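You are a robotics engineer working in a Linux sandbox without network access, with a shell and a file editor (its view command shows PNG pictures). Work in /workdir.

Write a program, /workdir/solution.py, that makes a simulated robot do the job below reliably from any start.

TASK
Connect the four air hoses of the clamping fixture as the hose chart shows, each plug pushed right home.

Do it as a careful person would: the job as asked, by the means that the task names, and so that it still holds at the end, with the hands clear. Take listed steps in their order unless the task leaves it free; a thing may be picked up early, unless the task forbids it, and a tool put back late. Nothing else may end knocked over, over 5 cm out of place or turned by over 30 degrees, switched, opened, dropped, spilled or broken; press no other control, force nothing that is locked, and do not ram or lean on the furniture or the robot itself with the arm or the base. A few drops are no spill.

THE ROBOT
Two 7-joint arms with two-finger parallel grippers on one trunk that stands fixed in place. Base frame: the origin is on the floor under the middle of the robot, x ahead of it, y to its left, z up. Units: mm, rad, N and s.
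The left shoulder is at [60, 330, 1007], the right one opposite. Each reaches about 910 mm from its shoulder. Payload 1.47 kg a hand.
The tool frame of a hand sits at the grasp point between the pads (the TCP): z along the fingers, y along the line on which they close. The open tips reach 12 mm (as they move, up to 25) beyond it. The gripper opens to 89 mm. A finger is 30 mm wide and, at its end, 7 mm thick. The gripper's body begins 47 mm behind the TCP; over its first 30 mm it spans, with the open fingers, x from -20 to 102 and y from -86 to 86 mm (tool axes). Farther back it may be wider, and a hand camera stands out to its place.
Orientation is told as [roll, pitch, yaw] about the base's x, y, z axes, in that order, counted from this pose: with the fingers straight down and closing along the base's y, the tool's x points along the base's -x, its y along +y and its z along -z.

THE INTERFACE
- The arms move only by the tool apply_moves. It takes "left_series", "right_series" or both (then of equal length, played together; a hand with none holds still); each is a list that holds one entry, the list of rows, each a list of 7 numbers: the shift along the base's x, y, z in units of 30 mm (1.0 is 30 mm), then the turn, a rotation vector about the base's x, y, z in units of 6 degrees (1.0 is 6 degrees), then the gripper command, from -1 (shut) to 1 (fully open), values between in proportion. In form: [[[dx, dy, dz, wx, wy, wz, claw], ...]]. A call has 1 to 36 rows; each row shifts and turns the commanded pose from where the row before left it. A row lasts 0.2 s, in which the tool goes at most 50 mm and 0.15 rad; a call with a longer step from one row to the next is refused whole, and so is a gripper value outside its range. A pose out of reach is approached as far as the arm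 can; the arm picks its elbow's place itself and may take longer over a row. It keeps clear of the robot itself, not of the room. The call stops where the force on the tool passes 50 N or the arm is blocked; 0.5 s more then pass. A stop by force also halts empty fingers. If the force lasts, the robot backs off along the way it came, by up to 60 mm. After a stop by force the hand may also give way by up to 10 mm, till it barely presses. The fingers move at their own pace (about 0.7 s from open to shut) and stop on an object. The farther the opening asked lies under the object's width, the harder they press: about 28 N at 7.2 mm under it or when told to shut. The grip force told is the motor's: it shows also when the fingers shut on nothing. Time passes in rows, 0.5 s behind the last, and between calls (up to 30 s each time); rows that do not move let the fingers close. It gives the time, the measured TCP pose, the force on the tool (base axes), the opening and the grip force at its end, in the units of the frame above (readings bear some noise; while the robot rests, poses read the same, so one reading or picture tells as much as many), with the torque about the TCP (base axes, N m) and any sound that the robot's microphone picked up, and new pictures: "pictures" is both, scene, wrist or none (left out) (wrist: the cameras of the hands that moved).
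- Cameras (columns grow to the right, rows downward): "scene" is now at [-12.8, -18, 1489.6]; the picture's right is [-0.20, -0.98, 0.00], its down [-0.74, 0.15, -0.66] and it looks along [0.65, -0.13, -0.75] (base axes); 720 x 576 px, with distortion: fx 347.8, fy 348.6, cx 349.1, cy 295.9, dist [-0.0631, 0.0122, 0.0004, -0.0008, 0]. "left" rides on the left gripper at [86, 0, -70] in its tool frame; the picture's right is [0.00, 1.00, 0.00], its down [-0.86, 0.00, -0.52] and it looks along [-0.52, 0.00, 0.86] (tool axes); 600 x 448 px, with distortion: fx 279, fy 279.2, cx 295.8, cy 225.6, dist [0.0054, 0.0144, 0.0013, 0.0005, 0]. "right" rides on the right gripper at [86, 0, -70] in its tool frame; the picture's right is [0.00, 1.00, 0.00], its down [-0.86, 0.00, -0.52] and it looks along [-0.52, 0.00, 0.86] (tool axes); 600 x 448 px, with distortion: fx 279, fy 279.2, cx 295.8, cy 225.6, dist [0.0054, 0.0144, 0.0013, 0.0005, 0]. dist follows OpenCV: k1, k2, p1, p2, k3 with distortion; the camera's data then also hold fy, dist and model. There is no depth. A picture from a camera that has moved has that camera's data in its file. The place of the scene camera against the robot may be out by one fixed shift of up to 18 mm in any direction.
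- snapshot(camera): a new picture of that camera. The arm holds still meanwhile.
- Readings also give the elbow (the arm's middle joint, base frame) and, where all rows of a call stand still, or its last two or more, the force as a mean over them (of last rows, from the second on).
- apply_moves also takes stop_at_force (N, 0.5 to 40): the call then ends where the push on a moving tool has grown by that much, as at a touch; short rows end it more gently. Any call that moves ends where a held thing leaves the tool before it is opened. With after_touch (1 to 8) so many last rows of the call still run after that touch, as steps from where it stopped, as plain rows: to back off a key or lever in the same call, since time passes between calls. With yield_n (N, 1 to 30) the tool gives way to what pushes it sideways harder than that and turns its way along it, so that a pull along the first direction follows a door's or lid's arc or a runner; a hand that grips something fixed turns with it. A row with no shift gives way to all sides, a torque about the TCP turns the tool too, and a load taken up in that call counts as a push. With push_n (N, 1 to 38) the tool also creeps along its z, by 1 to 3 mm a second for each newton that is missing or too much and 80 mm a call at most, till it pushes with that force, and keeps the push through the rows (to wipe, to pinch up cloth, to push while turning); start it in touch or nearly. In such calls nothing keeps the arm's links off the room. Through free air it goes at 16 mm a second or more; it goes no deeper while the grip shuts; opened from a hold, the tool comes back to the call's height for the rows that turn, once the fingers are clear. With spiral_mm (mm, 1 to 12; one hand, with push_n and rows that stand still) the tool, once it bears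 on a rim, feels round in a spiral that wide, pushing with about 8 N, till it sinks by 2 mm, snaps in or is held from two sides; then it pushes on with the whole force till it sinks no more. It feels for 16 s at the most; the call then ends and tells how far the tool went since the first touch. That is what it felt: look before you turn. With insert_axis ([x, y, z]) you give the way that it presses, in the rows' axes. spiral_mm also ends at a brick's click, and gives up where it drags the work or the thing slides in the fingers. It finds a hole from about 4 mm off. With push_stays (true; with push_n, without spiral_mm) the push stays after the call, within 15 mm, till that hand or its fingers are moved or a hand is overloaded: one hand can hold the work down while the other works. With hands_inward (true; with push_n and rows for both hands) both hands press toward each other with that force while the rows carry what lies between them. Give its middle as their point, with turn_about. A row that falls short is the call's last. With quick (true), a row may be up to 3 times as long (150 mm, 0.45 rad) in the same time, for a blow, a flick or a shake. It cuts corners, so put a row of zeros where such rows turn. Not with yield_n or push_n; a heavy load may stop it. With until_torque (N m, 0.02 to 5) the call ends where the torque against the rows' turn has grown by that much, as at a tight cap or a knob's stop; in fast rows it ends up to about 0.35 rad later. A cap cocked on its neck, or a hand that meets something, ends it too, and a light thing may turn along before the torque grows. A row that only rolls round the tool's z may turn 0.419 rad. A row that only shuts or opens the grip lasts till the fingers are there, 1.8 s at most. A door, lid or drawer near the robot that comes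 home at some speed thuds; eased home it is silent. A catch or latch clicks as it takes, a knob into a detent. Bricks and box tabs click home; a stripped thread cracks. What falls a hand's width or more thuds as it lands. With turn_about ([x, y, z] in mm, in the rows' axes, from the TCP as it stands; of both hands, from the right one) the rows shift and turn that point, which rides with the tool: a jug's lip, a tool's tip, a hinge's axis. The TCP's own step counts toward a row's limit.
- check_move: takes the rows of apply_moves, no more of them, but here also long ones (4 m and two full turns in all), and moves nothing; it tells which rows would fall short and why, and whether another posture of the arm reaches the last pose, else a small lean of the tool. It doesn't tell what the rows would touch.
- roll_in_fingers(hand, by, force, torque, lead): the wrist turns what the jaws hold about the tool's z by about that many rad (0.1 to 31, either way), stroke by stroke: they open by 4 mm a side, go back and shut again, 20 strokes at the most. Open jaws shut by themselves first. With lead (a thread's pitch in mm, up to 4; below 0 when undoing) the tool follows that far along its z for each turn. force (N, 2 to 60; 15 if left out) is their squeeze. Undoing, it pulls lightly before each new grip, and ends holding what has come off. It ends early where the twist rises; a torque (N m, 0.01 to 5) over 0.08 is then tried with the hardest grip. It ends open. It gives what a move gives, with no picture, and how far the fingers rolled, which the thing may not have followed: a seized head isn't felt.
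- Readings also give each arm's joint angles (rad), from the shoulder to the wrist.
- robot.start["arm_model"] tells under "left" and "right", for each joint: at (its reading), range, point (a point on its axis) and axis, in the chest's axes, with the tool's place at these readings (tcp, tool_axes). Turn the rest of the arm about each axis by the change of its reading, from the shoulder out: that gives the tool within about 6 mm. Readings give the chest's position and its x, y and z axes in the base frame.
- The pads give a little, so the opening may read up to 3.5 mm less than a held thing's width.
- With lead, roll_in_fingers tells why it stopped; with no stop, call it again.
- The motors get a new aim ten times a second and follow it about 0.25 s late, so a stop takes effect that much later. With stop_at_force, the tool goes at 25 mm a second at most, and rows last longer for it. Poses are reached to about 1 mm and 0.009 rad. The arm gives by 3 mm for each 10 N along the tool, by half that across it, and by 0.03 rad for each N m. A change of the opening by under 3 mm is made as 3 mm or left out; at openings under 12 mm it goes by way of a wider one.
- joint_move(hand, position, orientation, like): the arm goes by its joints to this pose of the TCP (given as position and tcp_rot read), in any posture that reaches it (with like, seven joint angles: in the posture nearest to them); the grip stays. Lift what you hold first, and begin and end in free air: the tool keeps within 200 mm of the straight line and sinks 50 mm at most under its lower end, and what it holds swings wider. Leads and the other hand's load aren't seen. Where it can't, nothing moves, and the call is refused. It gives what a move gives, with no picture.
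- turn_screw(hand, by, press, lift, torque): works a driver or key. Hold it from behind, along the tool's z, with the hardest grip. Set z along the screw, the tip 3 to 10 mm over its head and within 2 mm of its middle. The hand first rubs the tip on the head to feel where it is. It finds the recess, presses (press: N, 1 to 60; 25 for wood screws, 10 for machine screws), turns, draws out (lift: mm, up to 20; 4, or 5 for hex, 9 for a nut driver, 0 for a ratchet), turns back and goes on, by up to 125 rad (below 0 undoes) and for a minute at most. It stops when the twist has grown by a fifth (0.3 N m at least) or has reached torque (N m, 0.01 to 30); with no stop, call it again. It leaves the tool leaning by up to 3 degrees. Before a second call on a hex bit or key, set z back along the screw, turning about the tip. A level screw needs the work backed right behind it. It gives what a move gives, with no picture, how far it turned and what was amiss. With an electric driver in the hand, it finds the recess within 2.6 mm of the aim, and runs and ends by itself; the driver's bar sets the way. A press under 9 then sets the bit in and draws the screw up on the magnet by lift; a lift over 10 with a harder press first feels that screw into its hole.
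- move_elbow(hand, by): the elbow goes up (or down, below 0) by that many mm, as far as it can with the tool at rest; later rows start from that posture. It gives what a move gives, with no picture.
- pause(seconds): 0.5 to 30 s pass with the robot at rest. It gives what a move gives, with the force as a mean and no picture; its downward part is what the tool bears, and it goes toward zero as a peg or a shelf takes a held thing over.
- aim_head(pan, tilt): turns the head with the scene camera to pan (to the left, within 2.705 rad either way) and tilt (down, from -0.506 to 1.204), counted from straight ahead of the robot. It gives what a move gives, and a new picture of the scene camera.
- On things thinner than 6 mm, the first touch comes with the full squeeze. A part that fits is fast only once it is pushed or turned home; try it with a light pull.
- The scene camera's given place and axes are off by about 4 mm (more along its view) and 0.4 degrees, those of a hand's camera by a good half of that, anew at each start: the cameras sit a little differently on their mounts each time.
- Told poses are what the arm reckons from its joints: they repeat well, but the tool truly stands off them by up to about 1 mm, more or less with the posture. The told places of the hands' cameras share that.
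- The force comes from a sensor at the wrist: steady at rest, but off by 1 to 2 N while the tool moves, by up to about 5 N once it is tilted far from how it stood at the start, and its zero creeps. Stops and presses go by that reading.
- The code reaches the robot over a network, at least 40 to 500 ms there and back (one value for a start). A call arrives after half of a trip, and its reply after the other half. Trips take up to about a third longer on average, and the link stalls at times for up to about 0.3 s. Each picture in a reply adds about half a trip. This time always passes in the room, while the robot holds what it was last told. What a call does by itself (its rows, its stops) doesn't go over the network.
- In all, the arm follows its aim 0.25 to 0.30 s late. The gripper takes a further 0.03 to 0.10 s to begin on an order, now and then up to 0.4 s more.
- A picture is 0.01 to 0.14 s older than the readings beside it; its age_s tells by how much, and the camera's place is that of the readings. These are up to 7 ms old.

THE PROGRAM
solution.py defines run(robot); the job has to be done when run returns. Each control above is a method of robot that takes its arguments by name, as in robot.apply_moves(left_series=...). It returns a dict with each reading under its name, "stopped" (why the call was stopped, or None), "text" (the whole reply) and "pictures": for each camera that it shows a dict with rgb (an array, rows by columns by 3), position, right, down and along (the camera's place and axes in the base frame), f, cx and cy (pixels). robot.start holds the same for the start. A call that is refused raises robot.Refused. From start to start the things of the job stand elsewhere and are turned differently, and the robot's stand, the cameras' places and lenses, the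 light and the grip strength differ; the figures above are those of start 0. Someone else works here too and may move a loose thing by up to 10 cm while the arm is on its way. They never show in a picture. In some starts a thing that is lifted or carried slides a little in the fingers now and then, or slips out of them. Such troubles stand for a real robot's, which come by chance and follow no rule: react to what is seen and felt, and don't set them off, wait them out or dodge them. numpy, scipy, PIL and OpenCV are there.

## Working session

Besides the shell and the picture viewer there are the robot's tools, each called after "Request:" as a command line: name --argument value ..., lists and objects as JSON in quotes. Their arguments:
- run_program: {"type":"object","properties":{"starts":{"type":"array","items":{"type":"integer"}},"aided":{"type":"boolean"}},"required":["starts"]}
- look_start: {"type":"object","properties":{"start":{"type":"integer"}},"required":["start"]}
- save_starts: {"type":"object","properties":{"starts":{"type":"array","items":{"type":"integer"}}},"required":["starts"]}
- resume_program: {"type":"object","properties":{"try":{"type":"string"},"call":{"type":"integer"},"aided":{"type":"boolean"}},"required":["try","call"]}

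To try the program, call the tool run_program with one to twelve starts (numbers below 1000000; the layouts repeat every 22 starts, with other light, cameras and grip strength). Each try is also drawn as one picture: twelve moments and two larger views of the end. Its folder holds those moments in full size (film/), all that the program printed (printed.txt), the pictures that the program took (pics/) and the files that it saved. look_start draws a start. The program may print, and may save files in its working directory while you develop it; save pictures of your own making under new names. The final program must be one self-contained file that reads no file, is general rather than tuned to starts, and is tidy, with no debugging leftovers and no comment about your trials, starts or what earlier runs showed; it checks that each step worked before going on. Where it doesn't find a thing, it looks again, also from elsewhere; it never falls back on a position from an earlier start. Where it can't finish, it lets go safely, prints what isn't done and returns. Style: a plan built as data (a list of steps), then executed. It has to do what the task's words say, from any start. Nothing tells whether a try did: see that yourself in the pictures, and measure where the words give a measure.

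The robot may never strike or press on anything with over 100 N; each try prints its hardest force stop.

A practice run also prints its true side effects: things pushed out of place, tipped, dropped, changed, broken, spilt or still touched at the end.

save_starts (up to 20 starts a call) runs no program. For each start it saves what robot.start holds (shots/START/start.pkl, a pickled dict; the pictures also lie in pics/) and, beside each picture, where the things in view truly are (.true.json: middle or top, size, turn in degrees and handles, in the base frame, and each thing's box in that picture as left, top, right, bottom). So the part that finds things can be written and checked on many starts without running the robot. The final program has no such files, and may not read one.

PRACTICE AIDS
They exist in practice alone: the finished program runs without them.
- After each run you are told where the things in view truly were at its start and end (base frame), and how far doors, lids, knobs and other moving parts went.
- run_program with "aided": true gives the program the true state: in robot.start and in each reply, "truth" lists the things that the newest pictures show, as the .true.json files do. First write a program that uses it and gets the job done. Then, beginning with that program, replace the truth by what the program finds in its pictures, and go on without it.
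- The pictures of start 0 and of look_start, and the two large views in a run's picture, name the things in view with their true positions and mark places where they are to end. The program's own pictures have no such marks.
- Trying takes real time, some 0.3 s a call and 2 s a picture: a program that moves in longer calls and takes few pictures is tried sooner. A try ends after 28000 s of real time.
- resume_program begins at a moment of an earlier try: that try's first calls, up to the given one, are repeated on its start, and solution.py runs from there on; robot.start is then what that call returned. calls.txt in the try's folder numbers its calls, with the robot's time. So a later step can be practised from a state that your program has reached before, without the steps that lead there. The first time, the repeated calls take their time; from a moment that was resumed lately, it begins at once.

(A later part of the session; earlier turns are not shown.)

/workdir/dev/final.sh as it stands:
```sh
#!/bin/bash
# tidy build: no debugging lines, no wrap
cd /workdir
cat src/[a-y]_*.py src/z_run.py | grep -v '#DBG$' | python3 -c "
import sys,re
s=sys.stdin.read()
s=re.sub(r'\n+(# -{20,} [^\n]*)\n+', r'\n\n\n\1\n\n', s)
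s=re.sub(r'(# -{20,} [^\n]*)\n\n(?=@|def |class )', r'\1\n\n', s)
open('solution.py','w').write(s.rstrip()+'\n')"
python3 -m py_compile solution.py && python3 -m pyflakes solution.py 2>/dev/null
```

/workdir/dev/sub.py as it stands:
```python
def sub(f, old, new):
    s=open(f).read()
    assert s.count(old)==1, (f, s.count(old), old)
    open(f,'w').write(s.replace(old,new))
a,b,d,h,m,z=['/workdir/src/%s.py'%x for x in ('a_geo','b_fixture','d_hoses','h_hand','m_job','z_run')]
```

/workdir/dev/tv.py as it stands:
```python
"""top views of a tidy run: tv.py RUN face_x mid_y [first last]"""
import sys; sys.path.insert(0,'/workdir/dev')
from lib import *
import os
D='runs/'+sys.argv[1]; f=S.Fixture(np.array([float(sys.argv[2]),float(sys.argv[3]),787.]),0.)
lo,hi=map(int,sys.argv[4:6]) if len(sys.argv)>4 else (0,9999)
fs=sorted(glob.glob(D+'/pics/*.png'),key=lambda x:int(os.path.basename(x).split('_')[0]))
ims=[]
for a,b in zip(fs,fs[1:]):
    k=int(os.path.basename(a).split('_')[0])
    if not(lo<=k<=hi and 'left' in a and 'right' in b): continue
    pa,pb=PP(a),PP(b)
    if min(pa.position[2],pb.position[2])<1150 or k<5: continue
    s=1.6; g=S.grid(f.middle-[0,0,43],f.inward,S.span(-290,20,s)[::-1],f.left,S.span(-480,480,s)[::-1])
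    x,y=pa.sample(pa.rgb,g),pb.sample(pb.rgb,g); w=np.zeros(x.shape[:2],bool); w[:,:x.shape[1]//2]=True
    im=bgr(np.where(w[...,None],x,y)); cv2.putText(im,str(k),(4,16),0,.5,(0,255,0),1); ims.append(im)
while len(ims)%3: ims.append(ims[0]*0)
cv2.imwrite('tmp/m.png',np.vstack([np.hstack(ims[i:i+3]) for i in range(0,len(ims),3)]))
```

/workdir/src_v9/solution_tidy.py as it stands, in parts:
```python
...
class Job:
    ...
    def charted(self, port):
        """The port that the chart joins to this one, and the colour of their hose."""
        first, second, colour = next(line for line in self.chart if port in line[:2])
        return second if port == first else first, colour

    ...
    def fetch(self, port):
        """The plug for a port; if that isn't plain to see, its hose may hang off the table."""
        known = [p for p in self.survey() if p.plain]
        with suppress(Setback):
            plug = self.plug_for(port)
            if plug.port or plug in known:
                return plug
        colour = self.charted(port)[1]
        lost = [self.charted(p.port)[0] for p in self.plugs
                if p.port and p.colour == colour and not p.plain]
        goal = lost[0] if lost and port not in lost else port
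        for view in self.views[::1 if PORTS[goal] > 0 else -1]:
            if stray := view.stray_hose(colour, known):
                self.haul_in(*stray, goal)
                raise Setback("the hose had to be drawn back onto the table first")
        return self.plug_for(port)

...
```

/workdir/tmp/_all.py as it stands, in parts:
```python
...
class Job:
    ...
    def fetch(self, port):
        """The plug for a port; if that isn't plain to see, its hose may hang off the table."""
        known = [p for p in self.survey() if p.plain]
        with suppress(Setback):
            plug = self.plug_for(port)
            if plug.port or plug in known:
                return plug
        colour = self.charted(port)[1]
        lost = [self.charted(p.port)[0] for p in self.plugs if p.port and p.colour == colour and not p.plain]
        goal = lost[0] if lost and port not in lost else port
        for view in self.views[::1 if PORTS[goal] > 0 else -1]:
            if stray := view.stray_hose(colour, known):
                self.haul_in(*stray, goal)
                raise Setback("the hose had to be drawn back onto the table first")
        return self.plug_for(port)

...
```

```bash
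cd /workdir; python3 - <<'EOF'
exec(open('/workdir/dev/sub.py').read())
sub(m,'''        lost = [self.charted(p.port)[0] for p in self.plugs if p.port and p.colour == colour and not p.plain]
''','''        lost = [self.charted(p.port)[0] for p in self.plugs
                if p.port and p.colour == colour and not p.plain]
''')
EOF
dev/final.sh; awk 'length>105{print FNR": "length}' solution.py; grep -n "DBG\|say(\|note_" solution.py; rm -rf src_v9; cp -r src src_v9; cp solution.py src_v9/solution_tidy.py; md5sum solution.py; sed -n '/^def find_plugs/,/the hands$/p' solution.py
```

```text
e8bff7e19b6185ce342c94eeaab8f18a  solution.py
def find_plugs(views, earlier):
    """The plugs in several views; each is linked with its hose's other end, or is in a port.

    Where hoses touch or cross, the pairing that keeps their ends nearest to the earlier ones wins.
    """
    def same(plug, other):
        return plug.port == other.port if plug.port or other.port else plug.overlaps(other)

    def worth(link):
        cost, plug, end, _ = link
        drift = min([p.distance(plug) + p.other.distance(end)
                     for p in earlier if p.other and p.colour == plug.colour] + [500])
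        return 85 - cost - np.sqrt(drift)

    def apart(links):
        return not any(same(p, q) for a, b in combinations(links, 2) for p in a[1:3] for q in b[1:3])

    sightings = sorted((plug for view in views for plug in view.seated_plugs()), key=lambda p: p.match)
    seated = list({plug.port: plug for plug in sightings}.values())
    plugs = []
    for colour in COLOURS:
        candidates = [plug for plug in seated if plug.colour == colour]
        candidates += [plug for view in views for plug in view.lying_plugs(colour, seated)]
        links = [(worth(link), *link[1:]) for view in views for link in view.links(candidates)]
        links = [link for link in links if link[0] > 0]
        choices = [choice for count in (0, 1, 2) for choice in combinations(links, count)]
        choices.sort(key=lambda choice: -sum(link[0] for link in choice))
        for _, plug, end, way in next(filter(apart, choices)):
            plug.other, plug.hose, end.other, end.hose = end, way, plug, way[::-1]
            plugs += [plug, end]
    return plugs + [plug for plug in seated if plug.other is None]


# ------------------------------------------------------------------ the hands
```

Request:
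run_program --starts '[154,155,156,157,158,159,160,161,162,163,164,165]'

```text
start 154: the program ran to its end; ended at 850 s after 373 calls; force stops 0; side effects: none; picture: runs/040_start154/film.png
truly, at the start (base frame, mm): blue air hose middle [601.0, -53.0, 743.0]; blue hose plug middle [595.0, 167.0, 748.0], turned -178.0 degrees; blue hose plug middle [607.0, -273.0, 748.0], turned 1.0 degrees; yellow air hose middle [536.0, 71.0, 743.0]; yellow hose plug middle [538.0, 291.0, 748.0], turned -1.0 degrees; yellow hose plug middle [533.0, -149.0, 748.0], turned 180.0 degrees; blue air hose middle [492.0, -313.0, 743.0]; blue hose plug middle [497.0, -93.0, 748.0], turned 179.0 degrees; blue hose plug middle [488.0, -533.0, 748.0], turned -1.0 degrees; yellow air hose middle [553.0, -184.0, 743.0]; yellow hose plug middle [591.0, 32.0, 748.0], turned -10.0 degrees; yellow hose plug middle [515.0, -401.0, 748.0], turned 171.0 degrees
truly, at the end (base frame, mm): blue air hose middle [564.0, -14.0, 766.0]; blue hose plug middle [675.0, 45.0, 787.0], turned -90.0 degrees; blue hose plug middle [675.0, -54.0, 787.0], turned -95.0 degrees; yellow air hose middle [576.0, 16.0, 765.0]; yellow hose plug middle [675.0, 142.0, 787.0], turned -95.0 degrees; yellow hose plug middle [675.0, -98.0, 787.0], turned 92.0 degrees; blue air hose middle [564.0, -222.0, 766.0]; blue hose plug middle [675.0, -142.0, 787.0], turned -87.0 degrees; blue hose plug middle [675.0, -285.0, 787.0], turned -91.0 degrees; yellow air hose middle [569.0, -290.0, 764.0]; yellow hose plug middle [675.0, -186.0, 787.0], turned -88.0 degrees; yellow hose plug middle [675.0, -382.0, 787.0], turned -90.0 degrees
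find the fixture and read the chart: done
feel the table: done
make room for plug 1: done
make room for plug 4: done
make room for plug 2: done
make room for plug 3: done
blue plug into port 1: done
yellow plug into port 4: the plug had to be laid free first
yellow plug into port 4: done
yellow plug into port 2: the plug had to be laid free first
yellow plug into port 2: done
blue plug into port 3: the plug slipped out of the fingers
blue plug into port 3: done
make room for plug B: done
make room for plug D: done
make room for plug A: done
make room for plug C: done
blue plug into port B: done
blue plug into port C: done
yellow plug into port D: done
yellow plug into port A: done
check the hoses against the chart: done
take the hands clear: done

start 155: the program ran to its end; ended at 645 s after 356 calls; force stops 0; side effects: none; picture: runs/040_start155/film.png
truly, at the start (base frame, mm): blue air hose middle [463.0, 44.0, 743.0]; blue hose plug middle [444.0, 264.0, 748.0], turned 4.0 degrees; blue hose plug middle [490.0, -175.0, 748.0], turned 6.0 degrees; yellow air hose middle [481.0, 194.0, 743.0]; yellow hose plug middle [461.0, 413.0, 748.0], turned 4.0 degrees; yellow hose plug middle [493.0, -26.0, 748.0], turned 3.0 degrees; blue air hose middle [483.0, -278.0, 743.0]; blue hose plug middle [451.0, -60.0, 748.0], turned -171.0 degrees; blue hose plug middle [515.0, -496.0, 748.0], turned 8.0 degrees; yellow air hose middle [549.0, -244.0, 743.0]; yellow hose plug middle [546.0, -24.0, 748.0], turned 1.0 degrees; yellow hose plug middle [551.0, -464.0, 748.0], turned -179.0 degrees
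truly, at the end (base frame, mm): blue air hose middle [513.0, 86.0, 765.0]; blue hose plug middle [625.0, 145.0, 787.0], turned -89.0 degrees; blue hose plug middle [625.0, 46.0, 787.0], turned 93.0 degrees; yellow air hose middle [526.0, 116.0, 764.0]; yellow hose plug middle [625.0, 242.0, 787.0], turned -87.0 degrees; yellow hose plug middle [625.0, 2.0, 787.0], turned 98.0 degrees; blue air hose middle [514.0, -121.0, 765.0]; blue hose plug middle [625.0, -42.0, 787.0], turned -71.0 degrees; blue hose plug middle [625.0, -185.0, 787.0], turned -90.0 degrees; yellow air hose middle [519.0, -190.0, 764.0]; yellow hose plug middle [625.0, -86.0, 787.0], turned -89.0 degrees; yellow hose plug middle [625.0, -282.0, 787.0], turned -90.0 degrees
find the fixture and read the chart: done
feel the table: done
make room for plug 4: done
make room for plug 2: done
make room for plug 1: done
make room for plug 3: done
yellow plug into port 4: done
yellow plug into port 2: done
blue plug into port 1: the plug had to be laid free first
blue plug into port 1: done
blue plug into port 3: done
make room for plug D: done
make room for plug C: done
make room for plug A: done
make room for plug B: done
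blue plug into port B: the plug had to be laid free first
blue plug into port B: done
blue plug into port C: done
yellow plug into port D: done
yellow plug into port A: done
check the hoses against the chart: done
take the hands clear: done

start 156: the program ran to its end; ended at 870 s after 427 calls; force stops 0; side effects: none; picture: runs/040_start156/film.png
truly, at the start (base frame, mm): blue air hose middle [596.0, 177.0, 743.0]; blue hose plug middle [593.0, 397.0, 748.0], turned -179.0 degrees; blue hose plug middle [600.0, -43.0, 748.0], turned 1.0 degrees; yellow air hose middle [440.0, 154.0, 743.0]; yellow hose plug middle [409.0, 370.0, 748.0], turned 11.0 degrees; yellow hose plug middle [427.0, -65.0, 748.0], turned -13.0 degrees; blue air hose middle [508.0, -5.0, 743.0]; blue hose plug middle [522.0, 215.0, 748.0], turned 177.0 degrees; blue hose plug middle [495.0, -224.0, 748.0], turned -3.0 degrees; yellow air hose middle [555.0, -112.0, 744.0]; yellow hose plug middle [512.0, 104.0, 748.0], turned -147.0 degrees; yellow hose plug middle [597.0, -328.0, 748.0], turned 11.0 degrees; hose chart middle [887.0, 160.0, 873.0], turned -87.0 degrees
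truly, at the end (base frame, mm): blue air hose middle [540.0, 148.0, 768.0]; blue hose plug middle [625.0, 245.0, 787.0], turned -90.0 degrees; blue hose plug middle [625.0, 146.0, 787.0], turned 90.0 degrees; yellow air hose middle [550.0, 181.0, 779.0]; yellow hose plug middle [625.0, 342.0, 787.0], turned -91.0 degrees; yellow hose plug middle [625.0, 102.0, 787.0], turned 90.0 degrees; blue air hose middle [516.0, -14.0, 765.0]; blue hose plug middle [625.0, 58.0, 787.0], turned 73.0 degrees; blue hose plug middle [625.0, -85.0, 787.0], turned -90.0 degrees; yellow air hose middle [544.0, -39.0, 776.0]; yellow hose plug middle [625.0, 15.0, 787.0], turned 89.0 degrees; yellow hose plug middle [625.0, -182.0, 787.0], turned 90.0 degrees
find the fixture and read the chart: done
feel the table: done
make room for plug 1: the plug had to be drawn from the fixture first
make room for plug 3: done
make room for plug 1: done
make room for plug 4: done
make room for plug 2: done
blue plug into port 3: done
blue plug into port 1: done
yellow plug into port 4: the plug had to be laid free first
yellow plug into port 4: done
yellow plug into port 2: the plug had to be laid free first
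yellow plug into port 2: done
make room for plug B: done
make room for plug C: done
make room for plug D: done
make room for plug A: done
blue plug into port B: done
blue plug into port C: done
yellow plug into port D: the plug had to be laid free first
yellow plug into port D: the plug had to be laid free first
yellow plug into port D: done
yellow plug into port A: done
check the hoses against the chart: done
take the hands clear: done

start 157: the program ran to its end; ended at 697 s after 364 calls; force stops 0; side effects: none; picture: runs/040_start157/film.png
truly, at the start (base frame, mm): blue air hose middle [544.0, 81.0, 746.0]; blue hose plug middle [566.0, 293.0, 748.0], turned -166.0 degrees; blue hose plug middle [568.0, -120.0, 748.0], turned 23.0 degrees; yellow air hose middle [579.0, 193.0, 745.0]; yellow hose plug middle [597.0, 412.0, 748.0], turned 172.0 degrees; yellow hose plug middle [584.0, -25.0, 748.0], turned 6.0 degrees; blue air hose middle [518.0, -28.0, 745.0]; blue hose plug middle [486.0, 186.0, 748.0], turned 15.0 degrees; blue hose plug middle [519.0, -248.0, 748.0], turned 179.0 degrees; yellow air hose middle [614.0, -55.0, 743.0]; yellow hose plug middle [645.0, 162.0, 748.0], turned -8.0 degrees; yellow hose plug middle [584.0, -273.0, 748.0], turned 173.0 degrees
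truly, at the end (base frame, mm): blue air hose middle [588.0, 96.0, 767.0]; blue hose plug middle [675.0, 195.0, 787.0], turned -89.0 degrees; blue hose plug middle [675.0, 96.0, 787.0], turned 93.0 degrees; yellow air hose middle [590.0, 144.0, 770.0]; yellow hose plug middle [675.0, 292.0, 787.0], turned -95.0 degrees; yellow hose plug middle [675.0, 52.0, 787.0], turned 95.0 degrees; blue air hose middle [571.0, -70.0, 764.0]; blue hose plug middle [675.0, 8.0, 787.0], turned 96.0 degrees; blue hose plug middle [675.0, -135.0, 787.0], turned -89.0 degrees; yellow air hose middle [612.0, -80.0, 771.0]; yellow hose plug middle [675.0, -36.0, 787.0], turned -93.0 degrees; yellow hose plug middle [675.0, -231.0, 787.0], turned 88.0 degrees
find the fixture and read the chart: done
feel the table: done
make room for plug 4: the plug had to be drawn from the fixture first
make room for plug 1: done
make room for plug 2: done
make room for plug 4: done
make room for plug 3: done
blue plug into port 1: done
yellow plug into port 2: done
yellow plug into port 4: done
blue plug into port 3: done
make room for plug D: done
make room for plug A: done
make room for plug C: done
make room for plug B: done
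blue plug into port B: the plug had to be laid free first
blue plug into port B: done
blue plug into port C: the plug slipped out of the fingers
blue plug into port C: done
yellow plug into port D: done
yellow plug into port A: done
check the hoses against the chart: done
take the hands clear: done

start 158: the program ran to its end; ended at 747 s after 379 calls; force stops 0; side effects: none; picture: runs/040_start158/film.png
truly, at the start (base frame, mm): blue air hose middle [621.0, 232.0, 744.0]; blue hose plug middle [635.0, 452.0, 748.0], turned 177.0 degrees; blue hose plug middle [611.0, 13.0, 748.0], turned -2.0 degrees; yellow air hose middle [539.0, 229.0, 745.0]; yellow hose plug middle [519.0, 448.0, 748.0], turned 3.0 degrees; yellow hose plug middle [588.0, 17.0, 748.0], turned -146.0 degrees; blue air hose middle [537.0, 20.0, 743.0]; blue hose plug middle [580.0, 236.0, 748.0], turned 169.0 degrees; blue hose plug middle [497.0, -196.0, 748.0], turned -11.0 degrees; yellow air hose middle [620.0, -83.0, 743.0]; yellow hose plug middle [636.0, 137.0, 748.0], turned -4.0 degrees; yellow hose plug middle [605.0, -302.0, 748.0], turned 177.0 degrees
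truly, at the end (base frame, mm): blue air hose middle [563.0, 186.0, 764.0]; blue hose plug middle [675.0, 245.0, 787.0], turned -89.0 degrees; blue hose plug middle [675.0, 146.0, 787.0], turned 92.0 degrees; yellow air hose middle [612.0, 176.0, 781.0]; yellow hose plug middle [675.0, 342.0, 787.0], turned -90.0 degrees; yellow hose plug middle [674.0, 102.0, 787.0], turned -92.0 degrees; blue air hose middle [569.0, -30.0, 763.0]; blue hose plug middle [675.0, 58.0, 787.0], turned -89.0 degrees; blue hose plug middle [675.0, -85.0, 787.0], turned -90.0 degrees; yellow air hose middle [585.0, -52.0, 763.0]; yellow hose plug middle [675.0, 14.0, 787.0], turned -90.0 degrees; yellow hose plug middle [675.0, -182.0, 787.0], turned -91.0 degrees
find the fixture and read the chart: done
feel the table: done
make room for plug 4: the plug had to be drawn from the fixture first
make room for plug 1: done
make room for plug 4: done
make room for plug 3: done
make room for plug 2: done
blue plug into port 1: the plug had to be laid free first
yellow plug into port 2: done
blue plug into port 3: done
yellow plug into port 4: done
blue plug into port 1: done
make room for plug B: done
make room for plug D: done
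make room for plug A: done
make room for plug C: done
blue plug into port B: done
blue plug into port C: done
yellow plug into port D: done
yellow plug into port A: the plug slipped out of the fingers
yellow plug into port A: done
check the hoses against the chart: done
take the hands clear: done

start 159: the program ran to its end; ended at 924 s after 438 calls; force stops 0; side effects: none; picture: runs/040_start159/film.png
truly, at the start (base frame, mm): blue air hose middle [577.0, -4.0, 743.0]; blue hose plug middle [600.0, 215.0, 748.0], turned 174.0 degrees; blue hose plug middle [555.0, -223.0, 748.0], turned -6.0 degrees; yellow air hose middle [426.0, 43.0, 743.0]; yellow hose plug middle [449.0, 262.0, 748.0], turned -6.0 degrees; yellow hose plug middle [403.0, -175.0, 748.0], turned -8.0 degrees; blue air hose middle [426.0, -186.0, 744.0]; blue hose plug middle [454.0, 33.0, 748.0], turned 168.0 degrees; blue hose plug middle [420.0, -406.0, 748.0], turned -1.0 degrees; yellow air hose middle [503.0, -232.0, 743.0]; yellow hose plug middle [532.0, -14.0, 748.0], turned -8.0 degrees; yellow hose plug middle [473.0, -450.0, 748.0], turned 173.0 degrees
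truly, at the end (base frame, mm): blue air hose middle [513.0, 39.0, 765.0]; blue hose plug middle [625.0, 95.0, 787.0], turned -92.0 degrees; blue hose plug middle [625.0, -4.0, 787.0], turned 96.0 degrees; yellow air hose middle [551.0, 31.0, 782.0]; yellow hose plug middle [625.0, 192.0, 787.0], turned -98.0 degrees; yellow hose plug middle [625.0, -48.0, 787.0], turned 96.0 degrees; blue air hose middle [516.0, -172.0, 763.0]; blue hose plug middle [625.0, -92.0, 787.0], turned 88.0 degrees; blue hose plug middle [625.0, -235.0, 787.0], turned 91.0 degrees; yellow air hose middle [539.0, -192.0, 774.0]; yellow hose plug middle [625.0, -136.0, 787.0], turned -91.0 degrees; yellow hose plug middle [625.0, -332.0, 787.0], turned -91.0 degrees
find the fixture and read the chart: done
feel the table: done
make room for plug 1: done
make room for plug 4: done
make room for plug 3: done
make room for plug 2: done
blue plug into port 1: done
yellow plug into port 4: the plug had to be laid free first
yellow plug into port 4: the hose caught
yellow plug into port 4: the hose caught
blue plug into port 3: done
yellow plug into port 2: the plug had to be laid free first
yellow plug into port 2: done
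yellow plug into port 4: the plug had to be laid free first
yellow plug into port 4: done
make room for plug B: the plug had to be laid free first
make room for plug B: done
make room for plug D: done
make room for plug C: done
make room for plug A: done
blue plug into port B: done
blue plug into port C: done
yellow plug into port D: done
yellow plug into port A: done
check the hoses against the chart: done
take the hands clear: done

start 160: the program ran to its end; ended at 727 s after 377 calls; force stops 0; side effects: none; picture: runs/040_start160/film.png
truly, at the start (base frame, mm): blue air hose middle [589.0, 212.0, 743.0]; blue hose plug middle [597.0, 432.0, 748.0], turned 178.0 degrees; blue hose plug middle [582.0, -8.0, 748.0], turned -2.0 degrees; yellow air hose middle [404.0, 68.0, 743.0]; yellow hose plug middle [404.0, 288.0, 748.0], turned 0.0 degrees; yellow hose plug middle [403.0, -152.0, 748.0], turned -179.0 degrees; blue air hose middle [459.0, -211.0, 743.0]; blue hose plug middle [404.0, 2.0, 748.0], turned -165.0 degrees; blue hose plug middle [515.0, -424.0, 748.0], turned 15.0 degrees; yellow air hose middle [502.0, -37.0, 743.0]; yellow hose plug middle [451.0, 177.0, 748.0], turned 13.0 degrees; yellow hose plug middle [551.0, -251.0, 748.0], turned -166.0 degrees
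truly, at the end (base frame, mm): blue air hose middle [514.0, 154.0, 768.0]; blue hose plug middle [625.0, 195.0, 787.0], turned 90.0 degrees; blue hose plug middle [625.0, 96.0, 787.0], turned 88.0 degrees; yellow air hose middle [524.0, 165.0, 773.0]; yellow hose plug middle [625.0, 292.0, 787.0], turned -95.0 degrees; yellow hose plug middle [625.0, 52.0, 787.0], turned 90.0 degrees; blue air hose middle [514.0, -72.0, 767.0]; blue hose plug middle [625.0, 8.0, 787.0], turned -87.0 degrees; blue hose plug middle [625.0, -135.0, 787.0], turned -89.0 degrees; yellow air hose middle [518.0, -138.0, 765.0]; yellow hose plug middle [625.0, -36.0, 787.0], turned -89.0 degrees; yellow hose plug middle [625.0, -232.0, 787.0], turned -90.0 degrees
find the fixture and read the chart: done
feel the table: done
make room for plug 1: the plug had to be drawn from the fixture first
make room for plug 1: done
make room for plug 4: done
make room for plug 2: done
make room for plug 3: done
blue plug into port 1: done
yellow plug into port 4: done
blue plug into port 3: the plug had to be laid free first
blue plug into port 3: done
yellow plug into port 2: the plug had to be laid free first
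yellow plug into port 2: done
make room for plug B: done
make room for plug D: done
make room for plug C: done
make room for plug A: done
blue plug into port B: done
blue plug into port C: done
yellow plug into port D: done
yellow plug into port A: done
check the hoses against the chart: done
take the hands clear: done

start 161: the program ran to its end; ended at 848 s after 461 calls; force stops 0; side effects: none; picture: runs/040_start161/film.png
truly, at the start (base frame, mm): blue air hose middle [571.0, 128.0, 743.0]; blue hose plug middle [547.0, 344.0, 748.0], turned -166.0 degrees; blue hose plug middle [565.0, -92.0, 748.0], turned -4.0 degrees; yellow air hose middle [599.0, 16.0, 746.0]; yellow hose plug middle [518.0, 210.0, 748.0], turned 31.0 degrees; yellow hose plug middle [596.0, -199.0, 748.0], turned 167.0 degrees; blue air hose middle [512.0, -269.0, 743.0]; blue hose plug middle [451.0, -57.0, 748.0], turned -164.0 degrees; blue hose plug middle [573.0, -480.0, 748.0], turned 16.0 degrees; yellow air hose middle [462.0, -211.0, 743.0]; yellow hose plug middle [408.0, 2.0, 748.0], turned 14.0 degrees; yellow hose plug middle [515.0, -424.0, 748.0], turned -165.0 degrees
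truly, at the end (base frame, mm): blue air hose middle [512.0, 43.0, 765.0]; blue hose plug middle [625.0, 95.0, 787.0], turned 87.0 degrees; blue hose plug middle [625.0, -4.0, 787.0], turned 93.0 degrees; yellow air hose middle [525.0, 71.0, 771.0]; yellow hose plug middle [625.0, 192.0, 787.0], turned 90.0 degrees; yellow hose plug middle [625.0, -48.0, 787.0], turned 87.0 degrees; blue air hose middle [515.0, -170.0, 764.0]; blue hose plug middle [625.0, -92.0, 787.0], turned 26.0 degrees; blue hose plug middle [625.0, -235.0, 787.0], turned -91.0 degrees; yellow air hose middle [518.0, -238.0, 767.0]; yellow hose plug middle [625.0, -136.0, 787.0], turned -90.0 degrees; yellow hose plug middle [625.0, -332.0, 787.0], turned -90.0 degrees
find the fixture and read the chart: done
feel the table: done
make room for plug 2: the plug had to be drawn from the fixture first
make room for plug 2: done
make room for plug 1: the plug had to be laid free first
make room for plug 1: done
make room for plug 3: done
make room for plug 4: done
blue plug into port 1: done
yellow plug into port 2: the plug had to be laid free first
yellow plug into port 2: done
blue plug into port 3: the plug had to be laid free first
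blue plug into port 3: the plug had to be laid free first
blue plug into port 3: done
yellow plug into port 4: the plug had to be laid free first
yellow plug into port 4: done
make room for plug B: done
make room for plug C: done
make room for plug D: done
make room for plug A: done
blue plug into port B: done
blue plug into port C: done
yellow plug into port D: done
yellow plug into port A: done
check the hoses against the chart: done
take the hands clear: done

start 162: the program ran to its end; ended at 875 s after 457 calls; force stops 0; side effects: none; picture: runs/040_start162/film.png
truly, at the start (base frame, mm): blue air hose middle [612.0, 177.0, 743.0]; blue hose plug middle [578.0, 395.0, 748.0], turned -171.0 degrees; blue hose plug middle [645.0, -40.0, 748.0], turned 9.0 degrees; yellow air hose middle [480.0, 43.0, 743.0]; yellow hose plug middle [452.0, 261.0, 748.0], turned 7.0 degrees; yellow hose plug middle [508.0, -175.0, 748.0], turned -171.0 degrees; blue air hose middle [542.0, -92.0, 744.0]; blue hose plug middle [502.0, 124.0, 748.0], turned -166.0 degrees; blue hose plug middle [555.0, -311.0, 748.0], turned -4.0 degrees; yellow air hose middle [604.0, -222.0, 743.0]; yellow hose plug middle [573.0, -5.0, 748.0], turned 8.0 degrees; yellow hose plug middle [634.0, -441.0, 748.0], turned 7.0 degrees
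truly, at the end (base frame, mm): blue air hose middle [579.0, 70.0, 768.0]; blue hose plug middle [675.0, 145.0, 787.0], turned -89.0 degrees; blue hose plug middle [675.0, 46.0, 787.0], turned 92.0 degrees; yellow air hose middle [582.0, 99.0, 770.0]; yellow hose plug middle [675.0, 242.0, 787.0], turned -88.0 degrees; yellow hose plug middle [675.0, 2.0, 787.0], turned -98.0 degrees; blue air hose middle [576.0, -94.0, 766.0]; blue hose plug middle [675.0, -41.0, 787.0], turned -94.0 degrees; blue hose plug middle [675.0, -185.0, 787.0], turned -90.0 degrees; yellow air hose middle [569.0, -189.0, 764.0]; yellow hose plug middle [675.0, -86.0, 787.0], turned -87.0 degrees; yellow hose plug middle [675.0, -282.0, 787.0], turned -87.0 degrees
find the fixture and read the chart: done
feel the table: done
make room for plug 1: the plug had to be drawn from the fixture first
make room for plug 1: done
make room for plug 4: done
make room for plug 2: done
make room for plug 3: done
blue plug into port 1: the plug had to be laid free first
yellow plug into port 4: the plug had to be laid free first
yellow plug into port 4: done
blue plug into port 1: done
yellow plug into port 2: the plug had to be laid free first
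yellow plug into port 2: done
blue plug into port 3: the plug had to be laid free first
blue plug into port 3: the plug had to be laid free first
blue plug into port 3: the fingers came down on something
blue plug into port 3: done
make room for plug D: done
make room for plug B: done
make room for plug A: done
make room for plug C: done
blue plug into port B: done
blue plug into port C: the plug had to be laid free first
blue plug into port C: done
yellow plug into port D: done
yellow plug into port A: done
check the hoses against the chart: done
take the hands clear: done

start 163: the program ran to its end; ended at 869 s after 422 calls; force stops 0; side effects: none; picture: runs/040_start163/film.png
truly, at the start (base frame, mm): blue air hose middle [610.0, 234.0, 743.0]; blue hose plug middle [574.0, 451.0, 748.0], turned -170.0 degrees; blue hose plug middle [647.0, 17.0, 748.0], turned 9.0 degrees; yellow air hose middle [524.0, 287.0, 743.0]; yellow hose plug middle [526.0, 507.0, 748.0], turned -1.0 degrees; yellow hose plug middle [521.0, 67.0, 748.0], turned -179.0 degrees; blue air hose middle [561.0, 31.0, 745.0]; blue hose plug middle [588.0, 248.0, 748.0], turned 175.0 degrees; blue hose plug middle [514.0, -184.0, 748.0], turned -25.0 degrees; yellow air hose middle [528.0, -68.0, 743.0]; yellow hose plug middle [488.0, 148.0, 748.0], turned 2.0 degrees; yellow hose plug middle [568.0, -285.0, 748.0], turned 6.0 degrees
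truly, at the end (base frame, mm): blue air hose middle [572.0, 167.0, 775.0]; blue hose plug middle [675.0, 245.0, 787.0], turned -90.0 degrees; blue hose plug middle [675.0, 146.0, 787.0], turned -89.0 degrees; yellow air hose middle [585.0, 198.0, 764.0]; yellow hose plug middle [675.0, 342.0, 787.0], turned -95.0 degrees; yellow hose plug middle [675.0, 102.0, 787.0], turned 97.0 degrees; blue air hose middle [581.0, 2.0, 765.0]; blue hose plug middle [675.0, 58.0, 787.0], turned 91.0 degrees; blue hose plug middle [675.0, -85.0, 787.0], turned 88.0 degrees; yellow air hose middle [569.0, -91.0, 764.0]; yellow hose plug middle [675.0, 14.0, 787.0], turned -82.0 degrees; yellow hose plug middle [675.0, -182.0, 787.0], turned -90.0 degrees
find the fixture and read the chart: done
feel the table: done
make room for plug 1: the plug had to be drawn from the fixture first
make room for plug 3: done
make room for plug 1: done
make room for plug 2: done
make room for plug 4: done
blue plug into port 3: the plug had to be laid free first
blue plug into port 1: done
yellow plug into port 2: done
blue plug into port 3: the plug had to be laid free first
blue plug into port 3: done
yellow plug into port 4: the plug had to be laid free first
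yellow plug into port 4: done
make room for plug D: done
make room for plug B: done
make room for plug A: done
make room for plug C: done
blue plug into port B: the plug had to be laid free first
blue plug into port B: done
blue plug into port C: the plug had to be laid free first
blue plug into port C: done
yellow plug into port D: done
yellow plug into port A: done
check the hoses against the chart: done
take the hands clear: done

start 164: the program ran to its end; ended at 1829 s after 920 calls; force stops 0; side effects: none; picture: runs/040_start164/film.png
truly, at the start (base frame, mm): blue air hose middle [488.0, -79.0, 743.0]; blue hose plug middle [421.0, 131.0, 748.0], turned -162.0 degrees; blue hose plug middle [555.0, -288.0, 748.0], turned 18.0 degrees; yellow air hose middle [559.0, -37.0, 744.0]; yellow hose plug middle [511.0, 178.0, 748.0], turned 11.0 degrees; yellow hose plug middle [613.0, -250.0, 748.0], turned -157.0 degrees; blue air hose middle [467.0, -190.0, 743.0]; blue hose plug middle [439.0, 28.0, 748.0], turned -172.0 degrees; blue hose plug middle [496.0, -408.0, 748.0], turned 7.0 degrees; yellow air hose middle [597.0, -230.0, 743.0]; yellow hose plug middle [588.0, -11.0, 748.0], turned 2.0 degrees; yellow hose plug middle [605.0, -450.0, 748.0], turned -178.0 degrees
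truly, at the end (base frame, mm): blue air hose middle [516.0, -19.0, 766.0]; blue hose plug middle [625.0, 45.0, 787.0], turned -89.0 degrees; blue hose plug middle [625.0, -54.0, 787.0], turned 93.0 degrees; yellow air hose middle [524.0, 25.0, 771.0]; yellow hose plug middle [625.0, 142.0, 787.0], turned 90.0 degrees; yellow hose plug middle [625.0, -98.0, 787.0], turned 87.0 degrees; blue air hose middle [514.0, -213.0, 767.0]; blue hose plug middle [625.0, -142.0, 787.0], turned -90.0 degrees; blue hose plug middle [625.0, -285.0, 787.0], turned -90.0 degrees; yellow air hose middle [515.0, -310.0, 756.0]; yellow hose plug middle [625.0, -186.0, 787.0], turned -88.0 degrees; yellow hose plug middle [510.0, -519.0, 748.0], turned -172.0 degrees
lug into port 2: the plug had to be laid free first
blue plug into port 1: the plug had to be laid free first
blue plug into port 1: the plug had to be laid free first
blue plug into port 1: done
yellow plug into port 2: done
blue plug into port 3: the plug had to be laid free first
blue plug into port 3: the plug had to be laid free first
blue plug into port 3: the plug had to be laid free first
blue plug into port 3: the plug had to be laid free first
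blue plug into port 3: done
make room for plug D: the plug had to be drawn from the fixture first
make room for plug A: done
make room for plug D: done
make room for plug C: done
make room for plug B: done
blue plug into port B: done
blue plug into port C: the plug had to be laid free first
blue plug into port C: done
yellow plug into port D: the plug had to be laid free first
yellow plug into port D: the plug had to be laid free first
yellow plug into port D: the plug had to be laid free first
yellow plug into port A: done
yellow plug into port D: the plug had to be laid free first
yellow plug into port D: the plug had to be laid free first
yellow plug into port D: the plug had to be laid free first
yellow plug into port D: the plug had to be laid free first
yellow plug into port D: the plug had to be laid free first
check the hoses against the chart: 3 of 4 hoses are connected
check the hoses against the chart: 3 of 4 hoses are connected
make room for plug 2: done
make room for plug 1: done
make room for plug 4: done
make room for plug 3: done
yellow plug into port 2: done
blue plug into port 1: done
yellow plug into port 4: done
blue plug into port 3: done
make room for plug A: done
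make room for plug B: done
make room for plug C: done
make room for plug D: done
blue plug into port B: done
blue plug into port C: done
yellow plug into port D: the plug had to be laid free first
yellow plug into port D: the plug had to be laid free first
yellow plug into port D: the plug had to be laid free first
yellow plug into port A: done
yellow plug into port D: the plug had to be laid free first
yellow plug into port D: the plug had to be laid free first
yellow plug into port D: the plug had to be laid free first
yellow plug into port D: the fingers came down on something
yellow plug into port D: the plug had to be laid free first
check the hoses against the chart: 3 of 4 hoses are connected
check the hoses against the chart: 3 of 4 hoses are connected
take the hands clear: done
Not done: the yellow hose from 4 to D.

start 165: the program ran to its end; ended at 985 s after 445 calls; force stops 0; side effects: none; picture: runs/040_start165/film.png
truly, at the start (base frame, mm): blue air hose middle [606.0, 93.0, 743.0]; blue hose plug middle [600.0, 313.0, 748.0], turned -178.0 degrees; blue hose plug middle [612.0, -127.0, 748.0], turned 1.0 degrees; yellow air hose middle [546.0, -26.0, 743.0]; yellow hose plug middle [563.0, 193.0, 748.0], turned -5.0 degrees; yellow hose plug middle [529.0, -245.0, 748.0], turned 176.0 degrees; blue air hose middle [493.0, -168.0, 743.0]; blue hose plug middle [497.0, 52.0, 748.0], turned 179.0 degrees; blue hose plug middle [489.0, -388.0, 748.0], turned -1.0 degrees; yellow air hose middle [586.0, -278.0, 743.0]; yellow hose plug middle [556.0, -60.0, 748.0], turned 8.0 degrees; yellow hose plug middle [615.0, -496.0, 748.0], turned -172.0 degrees
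truly, at the end (base frame, mm): blue air hose middle [563.0, 52.0, 767.0]; blue hose plug middle [675.0, 95.0, 787.0], turned -91.0 degrees; blue hose plug middle [675.0, -4.0, 787.0], turned -89.0 degrees; yellow air hose middle [572.0, 66.0, 773.0]; yellow hose plug middle [675.0, 192.0, 787.0], turned -92.0 degrees; yellow hose plug middle [673.0, -48.0, 787.0], turned -92.0 degrees; blue air hose middle [564.0, -172.0, 765.0]; blue hose plug middle [675.0, -92.0, 787.0], turned -89.0 degrees; blue hose plug middle [675.0, -235.0, 787.0], turned -92.0 degrees; yellow air hose middle [569.0, -239.0, 765.0]; yellow hose plug middle [675.0, -136.0, 787.0], turned -85.0 degrees; yellow hose plug middle [674.0, -332.0, 788.0], turned -82.0 degrees
find the fixture and read the chart: done
feel the table: done
make room for plug 1: the plug had to be drawn from the fixture first
make room for plug 1: done
make room for plug 2: done
make room for plug 4: done
make room for plug 3: done
blue plug into port 1: the plug had to be laid free first
yellow plug into port 4: done
yellow plug into port 2: the fingers came down on something
yellow plug into port 2: the plug had to be laid free first
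yellow plug into port 2: done
blue plug into port 3: the fingers came down on something
blue plug into port 1: done
blue plug into port 3: the plug had to be laid free first
blue plug into port 3: the plug had to be laid free first
blue plug into port 3: done
make room for plug B: done
make room for plug D: done
make room for plug A: done
make room for plug C: done
blue plug into port B: done
blue plug into port C: done
yellow plug into port D: done
yellow plug into port A: done
check the hoses against the chart: done
take the hands clear: done
```

```bash
cd /workdir; sed -i 's/S.span(-480,480,s)/S.span(-float(os.environ.get("R",480)),float(os.environ.get("L",480)),s)/' dev/tv.py; R=600 L=200 python3 dev/tv.py 040_start164 633 -120 380 800; ls runs/040_start164/pics | grep png | sed 's/.png//' | sort -n | tr '\n' ' ' | cut -c600-1700
```

```text
ght 447_left 448_right 453_right 461_right 482_right 484_left 485_right 497_right 512_left 513_right 521_right 536_left 537_right 545_right 559_left 560_right 565_left 573_left 596_left 598_left 599_right 611_right 625_left 626_right 643_right 658_left 659_right 682_right 696_left 697_right 709_right 725_left 726_right 738_right 754_left 755_right 757_left 758_right 760_left 761_right 773_right 788_left 789_right 802_right 817_left 818_right 830_right 845_left 846_right 858_right 873_left 874_right 887_right 901_left 902_right 914_right 930_left 931_right 943_right 953_left 954_right 962_right 978_left 979_right 981_left 982_right 
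```

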